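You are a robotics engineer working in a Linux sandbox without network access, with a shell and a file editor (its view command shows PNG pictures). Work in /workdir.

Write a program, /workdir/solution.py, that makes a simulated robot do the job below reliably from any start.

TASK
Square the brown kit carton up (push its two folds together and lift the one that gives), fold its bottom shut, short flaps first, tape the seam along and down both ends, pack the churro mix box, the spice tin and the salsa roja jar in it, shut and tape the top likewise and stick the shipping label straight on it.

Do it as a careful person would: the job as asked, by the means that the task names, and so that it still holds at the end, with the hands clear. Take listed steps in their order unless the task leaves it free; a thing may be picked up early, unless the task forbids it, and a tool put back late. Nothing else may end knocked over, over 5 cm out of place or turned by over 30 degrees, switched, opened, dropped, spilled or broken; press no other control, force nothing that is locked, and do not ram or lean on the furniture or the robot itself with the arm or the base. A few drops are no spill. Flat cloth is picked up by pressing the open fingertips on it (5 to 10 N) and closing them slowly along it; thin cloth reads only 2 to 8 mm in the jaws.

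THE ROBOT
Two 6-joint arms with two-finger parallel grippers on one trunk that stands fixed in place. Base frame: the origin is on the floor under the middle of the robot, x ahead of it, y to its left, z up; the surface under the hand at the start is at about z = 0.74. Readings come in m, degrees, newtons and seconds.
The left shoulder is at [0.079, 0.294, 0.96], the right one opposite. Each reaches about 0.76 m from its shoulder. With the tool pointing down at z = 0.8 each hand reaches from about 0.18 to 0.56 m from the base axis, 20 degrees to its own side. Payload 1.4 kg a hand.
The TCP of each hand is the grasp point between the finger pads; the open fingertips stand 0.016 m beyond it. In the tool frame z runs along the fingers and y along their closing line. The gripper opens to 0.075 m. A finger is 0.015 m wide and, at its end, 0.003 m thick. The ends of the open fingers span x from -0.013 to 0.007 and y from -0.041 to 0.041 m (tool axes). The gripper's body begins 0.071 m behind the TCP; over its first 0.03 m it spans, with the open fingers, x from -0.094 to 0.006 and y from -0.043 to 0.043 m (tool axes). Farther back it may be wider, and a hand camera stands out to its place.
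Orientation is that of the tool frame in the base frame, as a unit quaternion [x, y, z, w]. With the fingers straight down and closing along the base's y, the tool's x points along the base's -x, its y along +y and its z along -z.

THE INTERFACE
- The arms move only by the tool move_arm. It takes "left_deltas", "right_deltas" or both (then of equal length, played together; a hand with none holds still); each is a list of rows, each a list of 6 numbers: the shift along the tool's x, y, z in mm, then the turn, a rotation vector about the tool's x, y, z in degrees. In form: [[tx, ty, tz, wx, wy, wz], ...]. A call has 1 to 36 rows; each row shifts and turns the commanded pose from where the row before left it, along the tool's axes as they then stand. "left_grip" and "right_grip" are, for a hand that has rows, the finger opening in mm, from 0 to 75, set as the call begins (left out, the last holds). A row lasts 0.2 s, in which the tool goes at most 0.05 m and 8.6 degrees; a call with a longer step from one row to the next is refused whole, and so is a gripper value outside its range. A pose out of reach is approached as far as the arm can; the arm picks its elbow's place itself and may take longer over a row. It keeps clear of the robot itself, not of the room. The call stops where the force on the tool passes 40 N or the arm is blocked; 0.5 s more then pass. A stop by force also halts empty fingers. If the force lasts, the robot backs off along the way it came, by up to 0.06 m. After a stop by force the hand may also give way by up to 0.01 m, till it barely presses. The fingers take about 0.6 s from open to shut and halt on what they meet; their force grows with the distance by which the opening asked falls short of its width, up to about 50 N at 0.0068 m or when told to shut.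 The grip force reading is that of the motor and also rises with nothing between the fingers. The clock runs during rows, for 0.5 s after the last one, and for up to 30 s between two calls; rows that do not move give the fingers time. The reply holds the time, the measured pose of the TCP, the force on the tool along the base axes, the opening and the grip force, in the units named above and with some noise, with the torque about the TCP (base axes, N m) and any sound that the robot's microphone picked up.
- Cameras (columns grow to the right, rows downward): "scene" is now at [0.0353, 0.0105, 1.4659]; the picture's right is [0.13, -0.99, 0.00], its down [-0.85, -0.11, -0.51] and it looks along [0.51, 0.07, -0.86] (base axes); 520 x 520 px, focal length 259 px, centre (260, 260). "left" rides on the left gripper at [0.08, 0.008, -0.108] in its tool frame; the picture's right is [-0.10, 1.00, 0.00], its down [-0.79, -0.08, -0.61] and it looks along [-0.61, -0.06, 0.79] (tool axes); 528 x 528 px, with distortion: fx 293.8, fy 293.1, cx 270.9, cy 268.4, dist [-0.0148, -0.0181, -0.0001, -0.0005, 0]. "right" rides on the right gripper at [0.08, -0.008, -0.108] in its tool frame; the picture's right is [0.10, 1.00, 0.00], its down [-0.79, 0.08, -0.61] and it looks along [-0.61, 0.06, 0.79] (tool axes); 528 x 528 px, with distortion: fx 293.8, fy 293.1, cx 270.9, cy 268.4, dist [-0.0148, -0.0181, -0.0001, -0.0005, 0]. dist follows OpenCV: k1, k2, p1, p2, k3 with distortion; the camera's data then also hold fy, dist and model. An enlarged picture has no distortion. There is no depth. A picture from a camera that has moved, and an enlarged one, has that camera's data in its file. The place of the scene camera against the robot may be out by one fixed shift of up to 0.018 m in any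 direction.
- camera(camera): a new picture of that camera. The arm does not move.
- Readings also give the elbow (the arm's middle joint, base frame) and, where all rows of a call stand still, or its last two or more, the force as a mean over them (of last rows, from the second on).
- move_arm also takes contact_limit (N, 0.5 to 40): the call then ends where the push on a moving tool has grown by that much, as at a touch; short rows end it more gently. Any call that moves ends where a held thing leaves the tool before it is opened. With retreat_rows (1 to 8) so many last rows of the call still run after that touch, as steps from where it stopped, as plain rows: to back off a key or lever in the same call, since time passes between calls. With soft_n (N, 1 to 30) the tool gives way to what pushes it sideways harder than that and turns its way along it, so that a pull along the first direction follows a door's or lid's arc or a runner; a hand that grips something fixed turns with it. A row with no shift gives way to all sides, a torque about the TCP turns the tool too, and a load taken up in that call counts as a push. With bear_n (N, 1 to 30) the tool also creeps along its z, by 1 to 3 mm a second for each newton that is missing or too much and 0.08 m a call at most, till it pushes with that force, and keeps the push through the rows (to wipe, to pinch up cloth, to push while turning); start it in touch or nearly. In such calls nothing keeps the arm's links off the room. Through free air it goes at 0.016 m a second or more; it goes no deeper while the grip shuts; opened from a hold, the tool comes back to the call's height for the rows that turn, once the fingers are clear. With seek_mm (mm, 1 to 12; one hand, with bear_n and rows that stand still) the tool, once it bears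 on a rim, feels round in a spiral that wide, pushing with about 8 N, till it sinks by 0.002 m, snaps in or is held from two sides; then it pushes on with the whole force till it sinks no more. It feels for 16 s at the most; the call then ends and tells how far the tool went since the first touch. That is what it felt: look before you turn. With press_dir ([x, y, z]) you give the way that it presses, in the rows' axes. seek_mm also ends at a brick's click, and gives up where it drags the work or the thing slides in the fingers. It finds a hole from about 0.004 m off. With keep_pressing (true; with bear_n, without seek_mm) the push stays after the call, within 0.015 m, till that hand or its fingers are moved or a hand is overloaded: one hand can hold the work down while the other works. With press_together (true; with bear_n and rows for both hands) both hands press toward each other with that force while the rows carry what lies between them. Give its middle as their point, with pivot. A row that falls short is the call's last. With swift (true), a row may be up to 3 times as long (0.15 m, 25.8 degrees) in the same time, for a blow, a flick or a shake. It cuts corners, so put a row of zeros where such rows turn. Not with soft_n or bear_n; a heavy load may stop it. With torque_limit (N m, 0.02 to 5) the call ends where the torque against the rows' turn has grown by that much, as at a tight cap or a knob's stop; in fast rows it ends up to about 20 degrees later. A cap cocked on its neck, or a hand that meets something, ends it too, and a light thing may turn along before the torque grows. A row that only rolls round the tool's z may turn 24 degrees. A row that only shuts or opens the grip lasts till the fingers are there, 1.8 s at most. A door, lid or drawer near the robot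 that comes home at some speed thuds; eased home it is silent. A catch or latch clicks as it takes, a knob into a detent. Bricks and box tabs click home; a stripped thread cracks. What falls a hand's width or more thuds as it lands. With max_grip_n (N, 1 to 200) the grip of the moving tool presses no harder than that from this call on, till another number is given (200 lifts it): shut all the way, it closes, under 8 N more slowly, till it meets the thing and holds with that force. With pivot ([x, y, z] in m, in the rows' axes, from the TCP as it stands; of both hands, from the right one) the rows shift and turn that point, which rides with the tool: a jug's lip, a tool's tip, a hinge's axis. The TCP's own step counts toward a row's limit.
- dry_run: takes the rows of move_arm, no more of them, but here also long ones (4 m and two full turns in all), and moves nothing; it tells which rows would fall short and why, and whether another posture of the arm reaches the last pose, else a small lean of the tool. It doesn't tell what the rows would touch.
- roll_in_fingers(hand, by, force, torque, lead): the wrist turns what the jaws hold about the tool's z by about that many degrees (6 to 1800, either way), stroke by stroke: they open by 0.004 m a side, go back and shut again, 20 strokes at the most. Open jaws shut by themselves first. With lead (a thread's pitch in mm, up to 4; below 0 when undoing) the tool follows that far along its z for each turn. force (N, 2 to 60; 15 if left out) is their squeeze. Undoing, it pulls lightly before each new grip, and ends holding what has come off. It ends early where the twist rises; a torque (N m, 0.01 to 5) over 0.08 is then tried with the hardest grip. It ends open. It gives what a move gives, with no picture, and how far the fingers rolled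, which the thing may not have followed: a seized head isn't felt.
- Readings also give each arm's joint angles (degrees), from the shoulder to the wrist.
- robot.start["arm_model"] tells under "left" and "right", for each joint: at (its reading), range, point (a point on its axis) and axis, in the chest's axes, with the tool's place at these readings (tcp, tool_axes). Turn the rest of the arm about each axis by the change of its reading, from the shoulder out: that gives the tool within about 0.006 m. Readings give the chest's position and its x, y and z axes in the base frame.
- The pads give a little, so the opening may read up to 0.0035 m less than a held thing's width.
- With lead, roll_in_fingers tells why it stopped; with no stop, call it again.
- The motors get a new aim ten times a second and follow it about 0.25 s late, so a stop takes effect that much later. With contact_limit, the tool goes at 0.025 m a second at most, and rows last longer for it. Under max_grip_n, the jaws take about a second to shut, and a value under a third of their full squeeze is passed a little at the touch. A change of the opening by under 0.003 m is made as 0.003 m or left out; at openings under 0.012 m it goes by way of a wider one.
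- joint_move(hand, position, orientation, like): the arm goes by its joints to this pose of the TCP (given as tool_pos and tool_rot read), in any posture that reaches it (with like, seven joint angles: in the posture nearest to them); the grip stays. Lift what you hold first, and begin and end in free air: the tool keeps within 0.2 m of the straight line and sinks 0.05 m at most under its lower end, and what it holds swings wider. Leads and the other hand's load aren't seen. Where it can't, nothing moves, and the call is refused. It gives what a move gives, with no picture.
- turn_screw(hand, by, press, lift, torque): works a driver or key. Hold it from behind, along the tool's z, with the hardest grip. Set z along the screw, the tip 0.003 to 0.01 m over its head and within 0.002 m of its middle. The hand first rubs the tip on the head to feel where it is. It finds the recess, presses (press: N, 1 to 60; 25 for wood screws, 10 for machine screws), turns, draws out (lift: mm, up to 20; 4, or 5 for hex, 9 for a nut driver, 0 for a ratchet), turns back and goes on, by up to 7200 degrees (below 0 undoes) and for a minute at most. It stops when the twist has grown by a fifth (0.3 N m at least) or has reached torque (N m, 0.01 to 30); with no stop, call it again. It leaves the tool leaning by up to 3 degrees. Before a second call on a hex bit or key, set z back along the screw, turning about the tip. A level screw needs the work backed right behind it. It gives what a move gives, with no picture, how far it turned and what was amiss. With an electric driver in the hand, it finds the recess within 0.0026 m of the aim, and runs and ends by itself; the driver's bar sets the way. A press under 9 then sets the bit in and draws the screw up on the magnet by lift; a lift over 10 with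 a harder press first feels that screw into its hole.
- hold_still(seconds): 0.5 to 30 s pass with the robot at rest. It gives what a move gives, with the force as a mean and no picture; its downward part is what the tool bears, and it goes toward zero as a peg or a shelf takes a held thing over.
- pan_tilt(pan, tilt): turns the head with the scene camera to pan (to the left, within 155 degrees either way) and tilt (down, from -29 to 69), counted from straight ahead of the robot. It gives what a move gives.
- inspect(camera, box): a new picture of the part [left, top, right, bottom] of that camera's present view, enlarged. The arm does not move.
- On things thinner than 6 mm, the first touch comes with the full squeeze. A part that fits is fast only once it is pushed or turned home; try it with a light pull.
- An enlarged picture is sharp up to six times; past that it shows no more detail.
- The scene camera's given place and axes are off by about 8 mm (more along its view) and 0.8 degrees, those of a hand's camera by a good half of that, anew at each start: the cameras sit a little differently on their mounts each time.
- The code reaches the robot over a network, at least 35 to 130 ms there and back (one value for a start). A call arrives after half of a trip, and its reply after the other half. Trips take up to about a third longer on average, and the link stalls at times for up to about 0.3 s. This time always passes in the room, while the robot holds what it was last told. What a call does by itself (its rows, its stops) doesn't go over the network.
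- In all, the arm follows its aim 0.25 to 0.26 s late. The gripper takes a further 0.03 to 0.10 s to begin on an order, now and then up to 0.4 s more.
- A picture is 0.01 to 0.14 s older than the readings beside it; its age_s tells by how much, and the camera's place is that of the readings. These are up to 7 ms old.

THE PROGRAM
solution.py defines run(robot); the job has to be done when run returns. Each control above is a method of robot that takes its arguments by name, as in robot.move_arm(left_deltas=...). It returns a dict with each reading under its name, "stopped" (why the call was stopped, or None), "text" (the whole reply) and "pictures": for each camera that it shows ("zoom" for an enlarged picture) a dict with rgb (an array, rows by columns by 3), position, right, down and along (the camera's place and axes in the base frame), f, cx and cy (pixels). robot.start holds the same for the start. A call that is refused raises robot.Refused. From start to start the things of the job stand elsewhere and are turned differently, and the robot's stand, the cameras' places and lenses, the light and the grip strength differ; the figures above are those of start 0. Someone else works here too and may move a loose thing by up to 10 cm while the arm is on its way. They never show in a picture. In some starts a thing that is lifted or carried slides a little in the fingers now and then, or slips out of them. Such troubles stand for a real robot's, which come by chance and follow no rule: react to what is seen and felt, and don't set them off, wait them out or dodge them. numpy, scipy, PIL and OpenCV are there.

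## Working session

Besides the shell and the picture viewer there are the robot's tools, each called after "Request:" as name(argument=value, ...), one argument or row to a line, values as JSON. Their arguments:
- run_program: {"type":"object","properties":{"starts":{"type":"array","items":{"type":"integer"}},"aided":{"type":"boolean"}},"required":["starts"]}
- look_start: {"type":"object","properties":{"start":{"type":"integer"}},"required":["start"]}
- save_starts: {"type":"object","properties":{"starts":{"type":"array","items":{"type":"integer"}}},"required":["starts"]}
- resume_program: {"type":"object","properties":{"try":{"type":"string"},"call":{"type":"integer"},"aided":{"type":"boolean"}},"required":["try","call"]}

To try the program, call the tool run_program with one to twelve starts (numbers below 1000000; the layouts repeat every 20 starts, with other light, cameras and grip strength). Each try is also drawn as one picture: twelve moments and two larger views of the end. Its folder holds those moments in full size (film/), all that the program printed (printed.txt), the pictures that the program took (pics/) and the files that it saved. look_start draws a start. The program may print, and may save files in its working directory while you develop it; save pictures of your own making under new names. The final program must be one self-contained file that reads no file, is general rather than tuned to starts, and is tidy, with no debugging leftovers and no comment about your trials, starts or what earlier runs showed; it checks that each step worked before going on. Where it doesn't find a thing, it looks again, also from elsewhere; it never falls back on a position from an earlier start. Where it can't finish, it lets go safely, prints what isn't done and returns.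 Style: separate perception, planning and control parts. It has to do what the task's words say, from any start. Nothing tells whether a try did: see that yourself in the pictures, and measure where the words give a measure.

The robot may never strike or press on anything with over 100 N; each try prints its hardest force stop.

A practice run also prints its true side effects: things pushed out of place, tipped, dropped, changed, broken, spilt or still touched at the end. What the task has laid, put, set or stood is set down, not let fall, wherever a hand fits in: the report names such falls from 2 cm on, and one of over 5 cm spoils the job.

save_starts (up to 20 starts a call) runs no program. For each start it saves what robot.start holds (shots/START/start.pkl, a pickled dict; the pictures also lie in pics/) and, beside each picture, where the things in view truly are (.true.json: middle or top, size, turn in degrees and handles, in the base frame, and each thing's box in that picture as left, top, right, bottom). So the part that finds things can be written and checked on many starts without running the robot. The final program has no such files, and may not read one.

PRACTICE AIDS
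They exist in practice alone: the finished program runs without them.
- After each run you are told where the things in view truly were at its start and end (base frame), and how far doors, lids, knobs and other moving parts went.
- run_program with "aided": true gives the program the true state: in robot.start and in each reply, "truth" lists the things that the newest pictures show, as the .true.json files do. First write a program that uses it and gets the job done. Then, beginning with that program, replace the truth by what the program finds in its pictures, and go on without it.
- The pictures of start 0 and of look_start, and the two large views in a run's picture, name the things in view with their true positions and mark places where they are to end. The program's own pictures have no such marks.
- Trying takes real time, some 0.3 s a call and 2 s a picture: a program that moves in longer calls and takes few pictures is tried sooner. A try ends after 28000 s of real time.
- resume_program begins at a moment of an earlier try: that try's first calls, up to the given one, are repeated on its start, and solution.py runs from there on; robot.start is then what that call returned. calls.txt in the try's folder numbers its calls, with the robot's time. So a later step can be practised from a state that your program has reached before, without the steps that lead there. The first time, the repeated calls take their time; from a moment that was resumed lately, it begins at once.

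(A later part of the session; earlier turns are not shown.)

```bash
cd /workdir; cat src/60_rig.py; sed -n 1,40p src/00_geometry.py; cat /tmp/ed.py; cat dd; cat build.sh
```

```text
# ======================================================================================
# Control: the robot, moved in true (calibrated) poses
# ======================================================================================

ROW_TIME, ROW_SHIFT, ROW_TURN, ROWS_A_CALL = .2, .048, 8.2, 36
SAGGING = .061  # an arm that ends its rows much farther than this below its command counts as blocked


class Stopped(Failure):
    """The robot ended a move early."""


class Load:
    """What a hand carries: its name, its pose in the tool frame, its weight and where that acts."""

    def __init__(self, name, T, weight=0., middle=(0, 0, 0)):
        self.name, self.T, self.weight, self.middle = name, T, weight, apply(T, middle)


class Rig:
    def __init__(self, robot, room):
        self.robot, self.room, self.calibration = robot, room, Calibration()
        self.reply, self.read_poses, self.readings, self.widths = {}, {}, {}, {}
        self.sounds = ""  # since the last stroke began
        self.read(robot.start)
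        self.commanded = dict(self.read_poses)
        self.aims = {hand: Aim(self.tool(hand)) for hand in HANDS}
        self.shares = dict.fromkeys(HANDS, 1.)  # of the aims' forces
        self.openings = dict(self.widths)
        self.loads = {hand: None for hand in HANDS}
        self.routes = {hand: [] for hand in HANDS}
        self.scene = robot.start["pictures"]["scene"]

    def read(self, reply):
        self.reply = reply
        self.sounds += " ".join(re.findall(r"heard:(.*)", reply.get("text", "")))
        for hand in HANDS:
            self.read_poses[hand] = pose(reply[hand + "_tool_pos"], Rotation.from_quat(reply[hand + "_tool_rot"]).as_matrix())
            self.readings[hand] = np.delete(reply[hand + "_joint angles"], 2)
            exact = inverse(hand, self.read_poses[hand])[0]
            if np.abs(exact - self.readings[hand]).max() < .5:
                self.readings[hand] = exact
            self.widths[hand] = reply[hand + "_gripper_width"]

    def angles(self, hand):
        return self.readings[hand] + self.calibration.offsets[hand]

    def tool(self, hand):
        return forward(hand, self.angles(hand))

    def balls(self, hand, width=None):
        load = self.loads[hand]
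        carried = thing_balls(load.name, load.T) if load else NO_BALLS
        return np.vstack([hand_balls(self.widths[hand] if width is None else width), carried])

    def body(self, hand):
        return arm_balls(hand, self.angles(hand), self.balls(hand))

    def recalibrate(self, calibration):
        self.calibration = calibration
        self.aims = {hand: Aim(self.tool(hand)) for hand in HANDS}

    def command_for(self, hand, q, aim=None, share=1.):
        """The pose to command so that the arm comes to rest at the true angles q, with a share of the aim's force."""
        ahead = q - self.calibration.offsets[hand]
        if self.loads[hand]:
            ahead = ahead + give(hand, q, self.loads[hand].middle, self.loads[hand].weight * Z)
        if aim is not None and aim.force.any():
            ahead = ahead + share * straining(hand, q, aim.at, aim.force)[0]
        return forward(hand, np.clip(ahead, LIMITS[:, 0] + .5, LIMITS[:, 1] - .5))

    def rows(self, hand, poses):
        steps = [inv(a) @ b for a, b in zip([self.commanded[hand], *poses], poses)]
        return [np.r_[1000 * step[:3, 3], rotation_vector(step[:3, :3])].tolist() for step in steps]

    def send(self, commands, openings=None, tries=2, **options):
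        """Plays equally long lists of commanded poses, one per row; it goes on where an arm has only stuck for a moment."""
        for first in range(0, max(len(poses) for poses in commands.values()), ROWS_A_CALL):
            call = dict(options)
            for hand, poses in commands.items():
                poses = poses[first:first + ROWS_A_CALL]
                call[hand + "_deltas"], self.commanded[hand] = self.rows(hand, poses), poses[-1]
                if first == 0 and hand in (openings or {}):
                    self.openings[hand] = openings[hand]
                    call[hand + "_grip"] = 1000 * float(openings[hand])
            self.read(self.robot.move_arm(**call))
            stop = self.reply["stopped"]
            if stop:
                held, self.commanded = self.commanded, dict(self.read_poses)
                blocked = re.search(r"row (\d+) \((\w+) hand.*blocked", stop)
                if blocked and tries and blocked[2] in commands:
                    hand, rest = blocked[2], {hand: poses[first + int(blocked[1]) - 1:] for hand, poses in commands.items()}
                    rest = {OTHER[hand]: rest.get(OTHER[hand], [held[OTHER[hand]]] * len(rest[hand])), hand: rest[hand]}
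                    load, distance = self.loads[hand], gap(self.commanded[hand], rest[hand][0])[0]
                    if load and distance < .06 + .007 * load.weight:
                        return self.hop(rest)
                    if distance < .06:
                        return self.send(self.paced(rest), None, tries - 1, **options)
                self.halt()

    def hop(self, commands):
        """Plays the commands as moves of the joints, which do not end for an arm's sagging."""
        for poses in zip(*commands.values()):
            for hand, T in zip(commands, poses):
                if (np.array(gap(self.commanded[hand], T)) > [.002, .5]).any() and not self.restate(hand, T):
                    self.send(self.paced({hand: [T]}), tries=0)

    def halt(self):
        self.commanded, self.aims = dict(self.read_poses), {hand: Aim(self.tool(hand)) for hand in HANDS}
        raise Stopped(self.reply["stopped"])

    def sags(self, hand, aim):
        """Whether its load keeps the arm so far from its command that it may count as blocked."""
        load, q = self.loads[hand], inverse(hand, aim.T)[0]
        if load is None:
            return False
        ahead = give(hand, q, load.middle, load.weight * Z) + straining(hand, q, aim.at, aim.force)[0]
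        return gap(forward(hand, q + ahead - self.calibration.offsets[hand]), aim.T)[0] > SAGGING + .006 * np.linalg.norm(aim.force)

    def drive(self, commands, openings=None, **options):
        """Plays the commands as rows, but goes by the joints where a load makes an arm sag."""
        for hand, poses in list(commands.items()):
            aim = self.aims[hand]
            if self.sags(hand, aim) and not (aim.force.any() and len(commands) > 1):
                first = max([k + 1 for k, T in enumerate(poses[:-1]) if not (aim.force.any() or self.sags(hand, Aim(T)))], default=0)
                if first:
                    self.send({hand: poses[:first]}, **options)
                self.hop({hand: commands.pop(hand)[first:]})
        if commands:
            self.send(commands, openings, **options)

    def crowded(self, commands, openings):
        """Whether the robot would cut the rows short because a commanded arm meets the other one or the trunk."""
        bodies = [arm_balls(hand, inverse(hand, np.array(commands.get(hand, [self.commanded[hand]])))[0],
                            hand_balls(max(self.widths[hand], openings.get(hand, 0)))) for hand in HANDS]
        if apart(*bodies).min() > .03 and all(clearance(*body, PLATFORM).min() > .008 for body in bodies):
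            return False
        rows = {hand + "_deltas": self.rows(hand, poses[::-1 - len(poses) // 12][::-1]) for hand, poses in commands.items()}
        return "would meet" in self.robot.dry_run(**rows)["text"]

    def along(self, paths, share, speed, turning):
        """The commands, row by row, that take the hands through their aims with a share of the forces."""
        commands = {hand: [] for hand in paths}
        last, aims = dict(self.commanded), dict(self.aims)

        def command(hand, aim):
            return self.command_for(hand, reaching(hand, aim.T), aim, share)

        for k in range(max(len(path) for path in paths.values())):
            goals = {hand: path[min(k, len(path) - 1)] for hand, path in paths.items()}
            ends = {hand: command(hand, aim) for hand, aim in goals.items()}
            spans = np.array([gap(last[hand], ends[hand]) for hand in paths]).max(0)
            count = max(1, int(np.ceil((spans / [speed, turning]).max() / ROW_TIME - .1)))
            for hand in paths:
                drift = inv(command(hand, aims[hand])) @ last[hand]
                for t in np.arange(1, count + 1) / count:
                    commands[hand].append(command(hand, aims[hand].toward(goals[hand], t)) @ between(drift, np.eye(4), t))
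            last.update(ends)
            aims.update(goals)
        return commands

    def stroke(self, paths, speed=.12, turning=35, openings=None, wait=0., heedless=False, **options):
        """Takes the hands through their lists of aims or poses, in step and in straight lines; with less force where they crowd."""
        paths = {hand: [a if isinstance(a, Aim) else Aim(a) for a in path] for hand, path in paths.items()}
        pressing = {hand: [aim] for hand, aim in self.aims.items() if aim.force.any()}
        free = not pressing and not any(aim.force.any() for path in paths.values() for aim in path)
        for share in (1, .88, .76, .64, .5):
            commands = self.along(paths if share == 1 else {**pressing, **paths}, share, speed, turning)
            crowded = not heedless and self.crowded(commands, openings or {})
            if free or not crowded:
                break
        else:
            raise Failure("the robot is in its own way")
        self.aims.update({hand: path[-1] for hand, path in paths.items()})
        self.shares.update(dict.fromkeys(commands, share))
        self.sounds, rest = "", round(wait / ROW_TIME)
        self.drive(self.paced({hand: poses + poses[-1:] * rest for hand, poses in commands.items()}), openings, **options)
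        for hand in commands:
            if crowded and not self.restate(hand, self.commanded[hand]):
                self.commanded[hand] = self.command_for(hand, self.angles(hand))

    def relax(self):
        """Ends all pressing, and reckons anew from where the hands then are."""
        self.stroke({hand: [self.tool(hand)] for hand in HANDS}, heedless=True)
        for hand in HANDS:
            if gap(self.tool(hand), self.aims[hand].T)[0] > .012:
                self.commanded[hand], self.aims[hand] = self.command_for(hand, self.angles(hand)), Aim(self.tool(hand))

    def paced(self, commands, factor=1):
        """Splits the rows that are too long."""
        result = {hand: [] for hand in commands}
        last = dict(self.commanded)
        for poses in zip(*commands.values()):
            spans = np.array([gap(last[hand], T) for hand, T in zip(commands, poses)]).max(0)
            count = int((spans / [ROW_SHIFT, ROW_TURN]).max() / factor) + 1
            for hand, T in zip(commands, poses):
                result[hand] += [between(last[hand], T, (k + 1) / count) for k in range(count)]
                last[hand] = T
        return result

    def grip(self, openings, wait=.4, **options):
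        self.send({hand: [self.commanded[hand]] * max(1, round(wait / ROW_TIME)) for hand in openings}, openings, **options)

    def pause(self, seconds):
        while seconds > .4:
            self.read(self.robot.hold_still(seconds=min(seconds, 30.)))
            seconds -= 30

    def travel(self, goals, openings=None):
        """Brings the hands to their poses through free air, together where they can."""
        changes = {hand: width for hand, width in (openings or {}).items() if abs(width - self.openings[hand]) > .001}
        if changes:
            self.grip(changes, .2, max_grip_n=200)
        solids = self.room.without()
        balls = {hand: self.balls(hand, changes.get(hand)) for hand in HANDS}
        targets = {hand: reaching(hand, T) for hand, T in goals.items()}
        for order in itertools.permutations(goals):
            at, routes = {hand: self.angles(hand) for hand in HANDS}, {}
            try:
                for hand in order:
                    other = arm_balls(OTHER[hand], at[OTHER[hand]], balls[OTHER[hand]])
                    routes[hand] = find_route(hand, at[hand], targets[hand], balls[hand], solids, other, self.routes[hand])
                    at[hand] = targets[hand]
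                break
            except Failure:
                if order[-1] == next(iter(goals)):
                    raise
        self.routes.update(routes)
        pace = 1 if any(self.loads[hand] for hand in goals) else 2
        rows = {hand: self.timed(hand, route, pace) for hand, route in routes.items()}
        if len(rows) == 2:
            first, second = order
            for delay in range(len(rows[first]) + 1):
                timing = {first: rows[first], second: rows[second][:1] * delay + rows[second]}
                count = max(len(q) for q in timing.values())
                timing = {hand: np.array(q + q[-1:] * (count - len(q))) for hand, q in timing.items()}
                if apart(*(arm_balls(hand, timing[hand], balls[hand]) for hand in HANDS)).min() > .03:
                    break
            rows = timing
        commands = {hand: [self.command_for(hand, q) for q in angles[1:]] for hand, angles in rows.items()}
        self.aims.update({hand: Aim(T) for hand, T in goals.items()})
        self.drive(self.paced(commands, pace), **({"swift": True} if pace > 1 else {}))
        for hand, T in goals.items():
            if (np.array(gap(self.tool(hand), T)) > np.array([.007, 2.5]) * (2 if self.loads[hand] else 1)).any():
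                self.restate(hand, self.commanded[hand])
            if (np.array(gap(self.tool(hand), T)) > [.025, 10]).any():
                raise Failure(f"the {hand} hand does not arrive")

    def restate(self, hand, T):
        """Gives the commanded pose outright, if the robot takes it; rows only add to it, and it is lost at every stop."""
        try:
            self.read(self.robot.joint_move(hand=hand, position=T[:3, 3].tolist(), like=list(self.reply[hand + "_joint angles"]),
                                            orientation=Rotation.from_matrix(T[:3, :3]).as_quat().tolist()))
        except self.robot.Refused:
            return False
        self.commanded[hand] = T
        if self.reply["stopped"]:
            self.halt()
        return True

    @staticmethod
    def timed(hand, route, pace):
        """The joint angles at each row of a route, slower around its corners."""
        rows = [route[0]]
        for a, b in zip(route, route[1:]):
            tools = forward(hand, np.linspace(a, b, 9))
            span = max((np.array(gap(p, q)) / [ROW_SHIFT, ROW_TURN]).max() for p, q in zip(tools, tools[1:])) * 8.3
            steps = np.ones(int(span / pace) + 1 + (pace > 1))
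            steps[[0, -1]] = 1 / pace
            rows += [a + (b - a) * t for t in np.cumsum(steps) / steps.sum()]
        return rows

    def settle(self, *hands, within=.002):
        """Moves hands that stand in free air by what they still lack to their aims."""
        commands = {}
        for hand in hands:
            lack = self.aims[hand].T @ inv(self.tool(hand))
            distance, angle = gap(self.aims[hand].T, self.tool(hand))
            if distance > within or angle > 1.5:
                commands[hand] = [lack @ self.commanded[hand]]
        if commands:
            self.send(self.paced(commands))

    def holds(self, hand):
        """Whether the jaws are still as far apart as their load keeps them."""
        load = self.loads[hand]
        return load is not None and (load.name == LABEL or abs(self.widths[hand] - gripped_width(load.name, load.T[1, :3])) < .007)

    def idle(self, hand):
        return self.loads[hand] is None and not self.aims[hand].force.any()

    def lag(self, hand):
        """From where the aimed point of the tool is to where it should be."""
        aim = self.aims[hand]
        return apply(aim.T, aim.at) - apply(self.tool(hand), aim.at)

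    def exerted(self, hand):
        """The force that the aimed point of the tool exerts, judged by the yielding of the joints."""
        aim, q = self.aims[hand], self.angles(hand)
        share = self.shares[hand] * straining(hand, q, aim.at, aim.force)[1]
        return share * aim.force + np.linalg.solve(compliance(hand, q, aim.at), self.lag(hand))

    def lift_off(self, hand, height=.04):
        """Ends a downward press where the hand has come to be, so that it drags nothing along."""
        here = shifted(self.aims[hand].T, -self.lag(hand) * [1, 1, 0])
        self.stroke({hand: [here, raised(hand, here, height)]}, speed=.15)

    def force_for(self, hand, shift):
        """The force that takes the aimed point of the tool most of this way against a steady resistance."""
        return np.linalg.solve(compliance(hand, self.angles(hand), self.aims[hand].at) + .001 * np.eye(3), shift)

    def face_table(self):
        """Turns the head, where the scene camera rides on it, to the middle of the table."""
        if "head pan, tilt" in self.robot.start:
            self.read(self.robot.pan_tilt(pan=-15, tilt=57))
            self.scene = self.robot.camera(camera="scene")["pictures"]["scene"]

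    def view(self, camera, around=None, bare=()):
        """A new view; the scene camera's is enlarged to the given points. What a bare hand holds is not masked."""
        if around is None:
            picture = self.robot.camera(camera=camera)["pictures"][camera]
        else:
            whole = View("scene", self.scene, picture_pose(self.scene) @ self.calibration.errors["scene"])
            uv, size = whole.project(around), np.array(whole.rgb.shape[1::-1])
            low, high = np.clip(uv.min(0), 0, size - 60), np.clip(uv.max(0), 60, size)
            picture = self.robot.inspect(camera="scene", box=[int(c) for c in (*low, *high)])["pictures"]["zoom"]
        view = View(camera, picture, picture_pose(picture))
        view.readings = dict(self.readings)
        view.mount = view.T if camera == "scene" else inv(self.read_poses[camera]) @ view.T
        view.T = self.calibration.camera_pose(view)
        for hand in HANDS:
            view.hide(*(arm_balls(hand, self.angles(hand), hand_balls(self.widths[hand])) if hand in bare else self.body(hand)))
        if camera == "scene" and np.linalg.norm(view.T[:2, 3]) > .2:
            view.hide(np.linspace([0, 0, .6], [0, 0, 1.45], 30), np.full(30, .035))
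            view.hide(np.array([[.03, y, 1.47] for y in (-.05, 0, .05)]), np.full(3, .06))
        return view
"""Sets up, packs, tapes and labels the kit carton with two arms.

Lengths are in metres, angles in degrees, poses are 4 x 4 matrices in the base frame.
"""
import contextlib
import copy
import heapq
import itertools
import re

import cv2
import numpy as np
from scipy.optimize import least_squares
from scipy.spatial.transform import Rotation

# ======================================================================================
# Geometry
# ======================================================================================

X, Y, Z = np.eye(3)
CORNERS = np.array(list(itertools.product((-1., 1.), repeat=3)))


class Failure(Exception):
    """A step could not be planned or did not work."""


def unit(v):
    v = np.asarray(v, float)
    return v / np.linalg.norm(v, axis=-1, keepdims=True)


def cos(angle):
    return np.cos(np.radians(angle))


def sin(angle):
    return np.sin(np.radians(angle))


def sub(path, old, new):
    path='/workdir/src/'+[f for f in __import__('os').listdir('/workdir/src') if f.startswith(path)][0]
    s=open(path).read(); assert s.count(old)==1,(path,old[:60],s.count(old)); open(path,'w').write(s.replace(old,new))
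def cut(path, start, end, new):
    path='/workdir/src/'+[f for f in __import__('os').listdir('/workdir/src') if f.startswith(path)][0]
    s=open(path).read(); assert s.count(start)==1,(path,start,s.count(start)); a=s.index(start); b=s.index(end,a+1); open(path,'w').write(s[:a]+new+s[b:])
#!/bin/sh
# dry runs, two at a time; prints failures and totals
cd /workdir; ./build.sh ${SCRIPT:-dev/full.py}
printf '%s\n' "$@" | xargs -P2 -I{} sh -c 'timeout 400 python dry.py {} > /tmp/d{}.txt 2>&1'
for s in "$@"; do grep -E "${PAT:-^==|FAIL|Error|core.py|False \[|found}" /tmp/d$s.txt | cut -c1-170 | head -${N:-12}; done
#!/bin/sh
/workdir/mk.sh
( echo "import sys; sys.path.insert(0,'/workdir/lib')"; echo "from harness import *"; cat $1; echo; echo "def run(robot): main(robot, body)" ) > /workdir/solution.py
```

```bash
cd /workdir; cat src/56_packing.py | sed -n 1,75p; grep -n "def merit" -A32 src/50_room.py; cat src/10_arm.py | sed -n 1,100p
```

```text
# ======================================================================================
# Planning: packing and labelling
# ======================================================================================

FLOOR = 2 * BOARD + .004  # the height at which goods are let go

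# The least and the most x, y, yaw, roll and pitch at which each of the goods is let go, in the carton's plan.
# Only the tin is low enough to lie where the short flaps swing down.
SLOTS = {BOX: ((0, -.042, 178, 0, -4), (0, -.032, 182, 22, 6)),
         TIN: ((.058, .03, 170, -22, -4), (.062, .04, 188, 0, 9)),
         JAR: ((-.018, .026, 150, -22, -6), (-.013, .04, 210, 0, 9))}


def improve(score, values, low, high, rounds=5, count=30):
    """A random search from each row of values on; gives the best values and their scores."""
    random = np.random.default_rng(0)
    for k in range(rounds):
        steps = random.normal(0, .4 * .6 ** k, (len(values), count, len(low))) * np.subtract(high, low)
        steps[:, 0] = 0
        trials = np.clip(values[:, None] + steps, low, high)
        scores = score(trials)
        values = trials[np.arange(len(values)), scores.argmax(1)]
    return values, scores.max(1)


def in_carton(carton, name, values, height):
    """Poses of one of the goods for values (..., 5) as in SLOTS, with its lowest edge at the height."""
    T = np.zeros(values.shape[:-1] + (4, 4))
    T[..., :3, :3] = Rotation.from_euler("ZXY", values[..., 2:].reshape(-1, 3), degrees=True).as_matrix().reshape(T[..., :3, :3].shape)
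    T[..., :2, 3], T[..., 2, 3], T[..., 3, 3] = values[..., :2], height + np.abs(T[..., 2, :3]) @ GOODS[name] / 2, 1
    return carton.ground @ T


def resting_in(name, T):
    """Where in the carton's plan a thing comes to lie that is let go at the pose T."""
    return planar(T[0, 3], T[1, 3] - .025 * T[1, 2], azimuth(T[:3, 0]), 2 * BOARD + GOODS[name][2] / 2)


def packing_room(carton, name, poses, grips, beside):
    """How much room the left hand and the thing have; touching other goods matters less than touching the carton."""
    faces = carton.faces()
    boards = sheets(np.concatenate([faces[:4], faces[5::2]]))
    q, margin = inverse(LEFT, poses @ grips)
    hand = arm_balls(LEFT, q, hand_balls(gripped_width(name) + .008))
    outline = np.unique(SHAPES[name][0].reshape(-1, 3).round(4), axis=0)
    thing = outline @ np.swapaxes(poses[..., :3, :3], -1, -2) + poses[..., None, :3, 3]
    soft = np.minimum(clearance(thing, 0, boards + beside), clearance(*hand, beside))
    return np.minimum(np.minimum(clearance(*hand, boards), soft + .005), (margin - 4) / 300)


def plan_packing_grasps(carton, name, beside):
    """The best grasps on one of the goods, and the room that each leaves in the carton."""
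    reach = (GOODS[name][0] - GOODS[name][1]) / 2 * .95
    grips = np.array([pose([x, 0, GOODS[name][2] / 2 - .02 + .016 * cos(lean)], frame(-Z, X) @ rot(Y, lean))
                      for lean in range(-45, 10, 9) for x in sorted({-reach, 0, reach})])
    low, high = SLOTS[name]
    rooms = improve(lambda v: packing_room(carton, name, in_carton(carton, name, v, FLOOR), grips[:, None], beside),
                    np.tile(np.mean(SLOTS[name], 0), (len(grips), 1)), low, high)[1]
    best = [k for k in np.argsort(-rooms)[:3 if name == JAR else 6] if rooms[k] > min(.004, rooms.max() - .002)]
    return grips[best], rooms[best]


def roominess(carton):
    return min(.006, *(plan_packing_grasps(carton, name, [])[1][0] for name in (BOX, JAR)))


def packing_picks(name, poses, grips, rooms, solids):
    """Scores (poses, symmetries, grips) for picking one of the goods up with each packing grasp."""
    turned = symmetries(name)[:, None] @ grips
    picks = handling(LEFT, poses, turned.reshape(-1, 4, 4), solids).reshape(len(poses), len(turned), -1)
    return graded(np.minimum(picks, .4), -100 * rooms)


103:def merit(hand, strokes, balls, solids, enough=.02):
104-    """For strokes (n, steps, 4, 4): positive where all steps are in reach and clear, 1 where they amply are."""
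105-    strokes = np.asarray(strokes)
106-    result = np.minimum((inverse(hand, strokes)[1].min(-1) - 3) / 12, 1)
107-    for part in np.array_split(np.flatnonzero(result > 0), 1 + len(result) * strokes.shape[1] // 2000):
108-        if len(part):
109-            result[part] = np.minimum(result[part], ease(hand, strokes[part], balls, solids)[1].min(-1) / enough)
110-    return result
111-
112-
113-def joint_line(hand, a, b, step=.02):
114-    """Joint angles from a to b, so close that no part of the arm jumps farther than the step."""
115-    travel = np.radians(np.abs(b - a)) @ [.5, .5, .4, .28, .22, .14]
116-    return np.linspace(a, b, 2 + int(travel / step))
117-
118-
119-def find_route(hand, start, goal, balls, solids, other, known=(), ample=.025):
120-    """Joint waypoints from start to goal that keep clear of the obstacles and of the other arm's balls; known ones are tried too."""
121-    def room(q):
122-        own = arm_balls(hand, q, balls)
123-        return np.stack([apart(own, other) - .01] + [clearance(*own, [obstacle]) for obstacle in solids], -1)
124-
125-    ends = np.array([start, goal])
126-    end_room, end_tools = room(ends), forward(hand, ends)
127-
128-    def passable(q):
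129-        away = np.linalg.norm(forward(hand, q)[:, None, :3, 3] - end_tools[:, :3, 3], axis=-1)
130-        return (room(q) >= np.minimum((end_room - .003 + .15 * away[..., None]).min(1), ample)).all(1)
131-
132-    if passable(joint_line(hand, start, goal)).all():
133-        return [start, goal]
134-    random = np.random.default_rng(0)
135-    near = [shifted(backed(T, back), up * Z) for T in end_tools for back in (0, .05, .1) for up in (0, .05, .11, .2)]


# ======================================================================================
# The arms: kinematics and shape
# ======================================================================================

HANDS = LEFT, RIGHT = "left", "right"
SIDE = {LEFT: 1, RIGHT: -1}
OTHER = {LEFT: RIGHT, RIGHT: LEFT}
LIMITS = np.array([[-148, 173], [-88, 118], [2, 175], [-88, 88], [2, 178], [-118, 118.]])
STIFFNESS = np.array([80, 80, 80, 10, 10, 10.])  # of the joints, N m / rad
UPPER_ARM, FOREARM, FOREARM_RISE, WRIST, HAND, HAND_OFFSET = .264, .245, .06, .074, .1663, .044
OPEN = .075


def chain(hand, q):
    """Tool pose, joint places and joint axes for joint angles of shape (..., 6)."""
    s = SIDE[hand]
    q1, q2, q3, q4, q5, q6 = np.moveaxis(np.radians(q), -1, 0)[..., None]
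    out = np.cos(q1) * X - s * np.sin(q1) * Y
    across = np.cos(q1) * Y + s * np.sin(q1) * X
    base = np.array([.06, .3 * s, .96]) + 0 * out
    shoulder = base + .02 * out
    elbow = shoulder + UPPER_ARM * (np.sin(q2) * out + np.cos(q2) * Z)
    c, d = np.sin(q2 + q3), -np.cos(q2 + q3)
    cuff = elbow + FOREARM * (c * out - d * Z) + FOREARM_RISE * (d * out + c * Z)
    c, d = np.sin(q2 + q3 + q4), -np.cos(q2 + q3 + q4)
    ahead, under = c * out - d * Z, -d * out - c * Z
    wrist = cuff + WRIST * ahead
    z = ahead * np.sin(q5) - s * across * np.cos(q5)
    x = under * np.cos(q6) - s * np.cross(z, under) * np.sin(q6)
    T = np.zeros(out.shape[:-1] + (4, 4))
    T[..., :3, :] = np.stack([x, np.cross(z, x), z, wrist + HAND * z + HAND_OFFSET * x], -1)
    T[..., 3, 3] = 1
    places = np.stack([base, shoulder, elbow, cuff, wrist, wrist], -2)
    axes = np.stack([-s * Z + 0 * out, across, across, across, -s * under, -s * z], -2)
    return T, places, axes


def forward(hand, q):
    return chain(hand, q)[0]


def inverse(hand, T):
    """Joint angles for tool poses (..., 4, 4) and their margin to the limits (negative: out of reach)."""
    s = SIDE[hand]
    T = np.asarray(T)
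    x, z = T[..., :3, 0], T[..., :3, 2]
    w = T[..., :3, 3] - HAND * z - HAND_OFFSET * x - [.06, .3 * s, .96]
    out = unit(w * [1, 1, 0])
    across = np.cross(Z, out)
    pitch = np.arctan2(-z[..., 2], (z * out).sum(-1))
    pitch = np.where(pitch < -1.75, pitch + 2 * np.pi, pitch)
    r = (w * out).sum(-1) - .02 - WRIST * np.cos(pitch)
    h = w[..., 2] + WRIST * np.sin(pitch)
    a, b, d = UPPER_ARM, np.hypot(FOREARM, FOREARM_RISE), np.hypot(r, h)
    bend = np.arccos(np.clip((d * d - a * a - b * b) / (2 * a * b), -1, 1))
    q2 = np.arctan2(r, h) - np.arctan2(b * np.sin(bend), a + b * np.cos(bend))
    q3 = bend + np.arctan2(FOREARM_RISE, FOREARM)
    under = -np.sin(pitch)[..., None] * out - np.cos(pitch)[..., None] * Z
    q = np.degrees(np.stack([
        -s * np.arctan2(out[..., 1], out[..., 0]), q2, q3, pitch - q2 - q3 + np.pi / 2,
        np.pi / 2 + s * np.arcsin(np.clip((z * across).sum(-1), -1, 1)),
        -s * np.arctan2((x * np.cross(z, under)).sum(-1), (x * under).sum(-1))], -1))
    margin = np.minimum(q - LIMITS[:, 0], LIMITS[:, 1] - q).min(-1)
    return q, np.minimum(margin, np.degrees(bend) - 12 - 1000 * np.maximum(d - a - b, 0))


def reaching(hand, T):
    """The joint angles for a pose that is in reach or nearly so."""
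    q = np.clip(inverse(hand, T)[0], *LIMITS.T)
    if (np.array(gap(forward(hand, q), T)) > [.025, 12]).any():
        raise Failure(f"a pose is out of the {hand} arm's reach")
    return q


def raised(hand, T, height):
    """The pose lifted by the height, or by as much of it as the arm can."""
    poses = np.array([shifted(T, up * Z) for up in np.linspace(height, 0, 5)])
    return poses[np.minimum(inverse(hand, poses)[1], 0).argmax()]


def jacobian(hand, q, local):
    """How a point of the tool moves with the joints (..., 3, 6), per radian."""
    T, places, axes = chain(hand, q)
    return np.swapaxes(np.cross(axes, apply_all(T, local)[..., None, :] - places), -1, -2)


def give(hand, q, local, force):
    """The angles by which the soft joints yield when a point of the tool exerts a force."""
    return np.degrees((jacobian(hand, q, local) * np.asarray(force)[..., None]).sum(-2) / STIFFNESS)


def straining(hand, q, local, force):
    """The give for as much of a force as the arm can exert without counting as blocked, and that share of the force."""
    yielding = give(hand, q, local, force)
    A, B = forward(hand, q), forward(hand, q + yielding)
    distance = np.linalg.norm(A[..., :3, 3] - B[..., :3, 3], axis=-1)
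    angle = np.degrees(np.arccos(np.clip(((A * B)[..., :3, :3].sum((-1, -2)) - 1) / 2, -1, 1)))
    excess = np.max([distance / .135, angle / 24, (distance - .0027 * np.linalg.norm(force, axis=-1)) / .07], 0)
```

```bash
cd /workdir; cat tt; grep -n "^END\|^LENGTH\|^FLANK\|^BREADTH\|^FLAP\|HINGE =" src/20_things.py; grep -n "FAIL\|^==" runs/065_start22/log.txt | cut -c1-150 | head -30; W=200 ./tt 065 22 155 182
```

```text
#!/bin/sh
# ./tt RUN START FROM TO : trace lines
awk -v a=$3 -v b=$4 '$1>=a && $1<=b' runs/$1_start$2/trace.txt | sed 's/stopped in row/ROW/; s/; the commanded.*//; s/shut_long_flaps/slf/; s/overbend_short_flaps/over/; s/fold_short_flaps/fsf/; s/\/stroke//' | cut -d' ' -f1,3- | cut -c1-${W:-165}
10:LENGTH, BREADTH, BOARD, FLAP = .22, .15, .0037, .075
11:LONG_HINGE, SHORT_HINGE = .0507, .047
12:END = LENGTH / 2 + BOARD
13:FLANK = BREADTH / 2 + BOARD
33:[177 292s] FAIL whole/seal/shut_long_flaps/fold a long flap does not give
94:[416 663s] FAIL whole/seal/shut_long_flaps/fold the fingers have slipped off a long flap
101:[455 710s] FAIL _run_code/whole/seal/shut_long_flaps the fingers have slipped off a long flap
107:[496 763s] FAIL _run_code/whole/seal/shut_long_flaps the fingers have slipped off a long flap
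113:[536 814s] FAIL _run_code/whole/seal/shut_long_flaps the fingers have slipped off a long flap
119:[575 864s] FAIL _run_code/whole/seal/shut_long_flaps the fingers have slipped off a long flap
125:[614 915s] FAIL _run_code/whole/seal/shut_long_flaps the fingers have slipped off a long flap
131:[651 965s] FAIL _run_code/whole/seal/shut_long_flaps the fingers have slipped off a long flap
155 slf/drive L lag[-1 1 -4] F[-1 -2 -0] w2 R lag[3 -7 -8] F[-0 1 18] w0 | [375 -142 866] -87 90 c88 [-0 90 90 92]  
156 seal/slf/grip L lag[-0 0 -4] F[-1 -1 -1] w29 R lag[3 -7 -8] F[-1 -0 17] w0 | [375 -142 866] -87 90 c88 [-0 90 90 92]  
157 slf/drive L lag[-1 -1 2] F[-4 -5 -4] w29 R lag[3 -7 -8] F[-1 -1 18] w0 | [375 -142 866] -87 90 c88 [-0 90 90 92]  
158 slf/drive L lag[-1 -1 -1] F[-2 -1 -1] w0 R lag[3 -6 -8] F[-1 -0 18] w0 | [375 -142 866] -87 90 c88 [-0 90 90 92]  
159 fold/drive L lag[-1 -1 1] F[-1 -3 0] w0 R lag[3 -6 -8] F[-2 -1 18] w0 | [375 -142 866] -87 90 c88 [-0 90 90 92]  
160 fold/drive L lag[-6 1 -8] F[-1 -7 1] w0 R lag[1 -7 -8] F[-0 5 17] w0 | [377 -142 866] -87 90 c88 [16 90 90 92]  
161 fold/drive L lag[-6 -1 -7] F[-4 -8 1] w0 R lag[2 -4 -8] F[-1 3 17] w0 | [379 -142 866] -87 90 c88 [31 90 90 92]  
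162 fold/drive L lag[7 -8 5] F[0 -5 6] w0 R lag[2 -1 -9] F[-1 1 16] w0 | [383 -142 866] -87 90 c88 [39 90 90 92]  
163 fold/drive L lag[3 -2 0] F[-2 -9 1] w0 R lag[2 -1 -9] F[-1 3 18] w0 | [383 -141 866] -87 90 c88 [49 90 90 92]  
164 fold/drive L lag[3 -7 7] F[-5 -10 5] w0 R lag[2 0 -9] F[-0 2 17] w0 | [383 -141 866] -87 90 c88 [50 90 90 92]  
165 fold/drive L lag[2 -8 7] F[-2 -9 6] w0 R lag[2 -0 -9] F[-1 6 17] w0 | [383 -141 866] -87 90 c88 [50 90 90 92]  
166 fold/drive L lag[3 -6 6] F[-3 -9 6] w0 R lag[2 1 -9] F[-1 5 16] w0 | [385 -141 866] -87 90 c88 [51 90 90 92]  
167 fold/drive L lag[2 -6 6] F[-0 -7 11] w0 R lag[2 1 -9] F[-0 9 18] w0 | [385 -141 866] -87 90 c88 [51 90 90 92]  
168 fold/drive L lag[2 -6 5] F[-3 -12 10] w0 R lag[2 2 -9] F[-2 7 17] w0 | [385 -141 866] -87 90 c88 [51 90 90 92]  
169 fold/drive L lag[3 -8 15] F[-5 -10 14] w0 R lag[4 5 -9] F[-1 7 18] w0 | [387 -141 866] -87 90 c88 [51 90 90 92]  
170 fold/drive L lag[3 -12 14] F[-5 -10 17] w0 R lag[2 6 -10] F[-0 8 17] w0 | [387 -141 866] -87 90 c88 [52 90 90 92]  
171 fold/drive L lag[3 -12 15] F[-3 -10 16] w0 R lag[2 6 -10] F[-1 7 16] w0 | [387 -141 866] -87 90 c88 [52 90 90 92]  
172 fold/drive L lag[4 -12 15] F[-5 -8 16] w0 R lag[2 6 -10] F[-1 8 16] w0 | [387 -141 866] -87 90 c88 [52 90 90 92]  
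173 fold/drive L lag[3 -12 15] F[-3 -8 17] w0 R lag[2 6 -10] F[-0 7 17] w0 | [387 -141 866] -87 90 c88 [52 90 90 92]  
174 fold/drive L lag[4 -12 15] F[-3 -8 17] w0 R lag[2 6 -10] F[-0 7 16] w0 | [387 -141 866] -87 90 c88 [52 90 90 92]  
175 fold/drive L lag[3 -12 15] F[-4 -8 17] w0 R lag[2 6 -10] F[-0 7 16] w0 | [387 -141 866] -87 90 c88 [52 90 90 92]  
176 fold/drive L lag[4 -12 15] F[-2 -5 18] w0 R lag[2 6 -10] F[-0 7 16] w0 | [387 -141 866] -87 90 c88 [52 90 90 92]  
177 fold/drive L lag[4 -12 15] F[-4 -7 17] w0 R lag[2 6 -10] F[-1 7 16] w0 | [387 -141 866] -87 90 c88 [52 90 90 92]  
178 relax/drive L lag[5 -7 7] F[-4 -7 -0] w0 R lag[-5 5 8] F[0 -1 0] w0 | [391 -134 866] -93 90 c89 [41 90 88 92]  
179 back_off/drive L lag[1 -2 0] F[-2 -3 -2] w0 | [391 -134 866] -93 90 c89 [29 90 88 92]  
180 back_off/drive R lag[-2 -2 3] F[-0 -8 -3] w0 | [397 -129 866] -95 90 c89 [29 89 60 92]  
181 back_off/drive L lag[1 -0 1] F[-2 -4 -2] w0 | [397 -129 866] -95 90 c89 [29 89 60 92]  
182 back_off/drive R lag[0 -2 2] F[-1 1 0] w0 | [397 -129 866] -95 90 c89 [29 89 53 92]  
```

```bash
cd /workdir; cat runs/070_start62/printed.txt; cat runs/070_start71/printed.txt | cut -c1-200 | head -20; cat dry.py | head -70; cat dev/full.py
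```

```text
At 270 s, shutting and taping its bottom: the fingers have slipped off a long flap. Trying again.
At 681 s, shutting and taping its top: a long flap does not give. Trying again.
At 754 s, shutting and taping its top: a long flap does not give. Trying again.
At 810 s, shutting and taping its top: a long flap does not give. Trying again.
At 869 s, shutting and taping its top: a long flap does not give. Trying again.
At 923 s, shutting and taping its top: stopped in row 4 (left hand): the force on the tool passed its limit at 40 N (the readings are from after the stop); the commanded pose is now the measured one. Trying again.
At 978 s, shutting and taping its top: a long flap does not give. Trying again.
Stopped because a long flap does not give. Not done: shutting and taping its top; sticking the label on; putting the tape gun back
At 325 s, shutting and taping its bottom: stopped in row 3 (right hand): the force on the tool passed its limit at 40 N (the readings are from after the stop); the commanded pose is now the measured o
At 334 s, shutting and taping its bottom: stopped in row 1 (right hand): the force on the tool passed its limit at 40 N (the readings are from after the stop); the commanded pose is now the measured o
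At 337 s, shutting and taping its bottom: stopped (right hand): the force on the tool passed its limit at 40 N (the readings are from after the stop); the commanded pose is now the measured one. Tryin
At 340 s, shutting and taping its bottom: stopped (right hand): the force on the tool passed its limit at 40 N (the readings are from after the stop); the commanded pose is now the measured one. Tryin
At 343 s, shutting and taping its bottom: stopped in row 1 (right hand): the force on the tool passed its limit at 40 N (the readings are from after the stop); the commanded pose is now the measured o
At 346 s, shutting and taping its bottom: stopped in row 1 (right hand): the force on the tool passed its limit at 40 N (the readings are from after the stop); the commanded pose is now the measured o
Stopped because stopped (right hand): the force on the tool passed its limit at 40 N (the readings are from after the stop); the commanded pose is now the measured one. Not done: shutting and taping i
At 352 s, letting go: stopped in row 1 (right hand): the force on the tool passed its limit at 40 N (the readings are from after the stop); the commanded pose is now the measured one. Trying again.
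At 354 s, letting go: stopped in row 1 (right hand): the force on the tool passed its limit at 40 N (the readings are from after the stop); the commanded pose is now the measured one. Trying again.
At 358 s, letting go: stopped in row 1 (right hand): the force on the tool passed its limit at 40 N (the readings are from after the stop); the commanded pose is now the measured one. Trying again.
At 360 s, letting go: stopped in row 2 (right hand): the force on the tool passed its limit at 40 N (the readings are from after the stop); the commanded pose is now the measured one. Trying again.
At 363 s, letting go: stopped in row 1 (right hand): the force on the tool passed its limit at 40 N (the readings are from after the stop); the commanded pose is now the measured one. Trying again.
At 365 s, letting go: stopped (right hand): the force on the tool passed its limit at 40 N (the readings are from after the stop); the commanded pose is now the measured one. Trying again.
Could not finish letting go: stopped in row 2 (right hand): the force on the tool passed its limit at 40 N (the readings are from after the stop); the commanded pose is now the measured one.
At 377 s, putting the tape gun back: the right hand does not arrive. Trying again.
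import os;os.environ['OMP_NUM_THREADS']=os.environ['OPENBLAS_NUM_THREADS']='1'
import sys;sys.path.insert(0,'/workdir/lib');sys.path.insert(0,'/workdir')
import harness as H,traceback,cv2
cv2.setNumThreads(1)
from mock import *
import solution
H.DRY=True
for s in map(int,sys.argv[1:]):
    d=f'/tmp/dry/start{s}';os.system(f'rm -rf {d}');os.makedirs(d);os.chdir(d)
    m=Mock(LAY[s]);H.SPY=H.Spy(m);print('==',s)
    try: solution.body(H.SPY)
    except Exception: traceback.print_exc(limit=-3,file=sys.stdout)
    print('== time',round(m.t),'cpu',round(m.compute),'pics',m.pics,'beyond',m.worst[:6],flush=True)
def body(robot): whole(robot)
```

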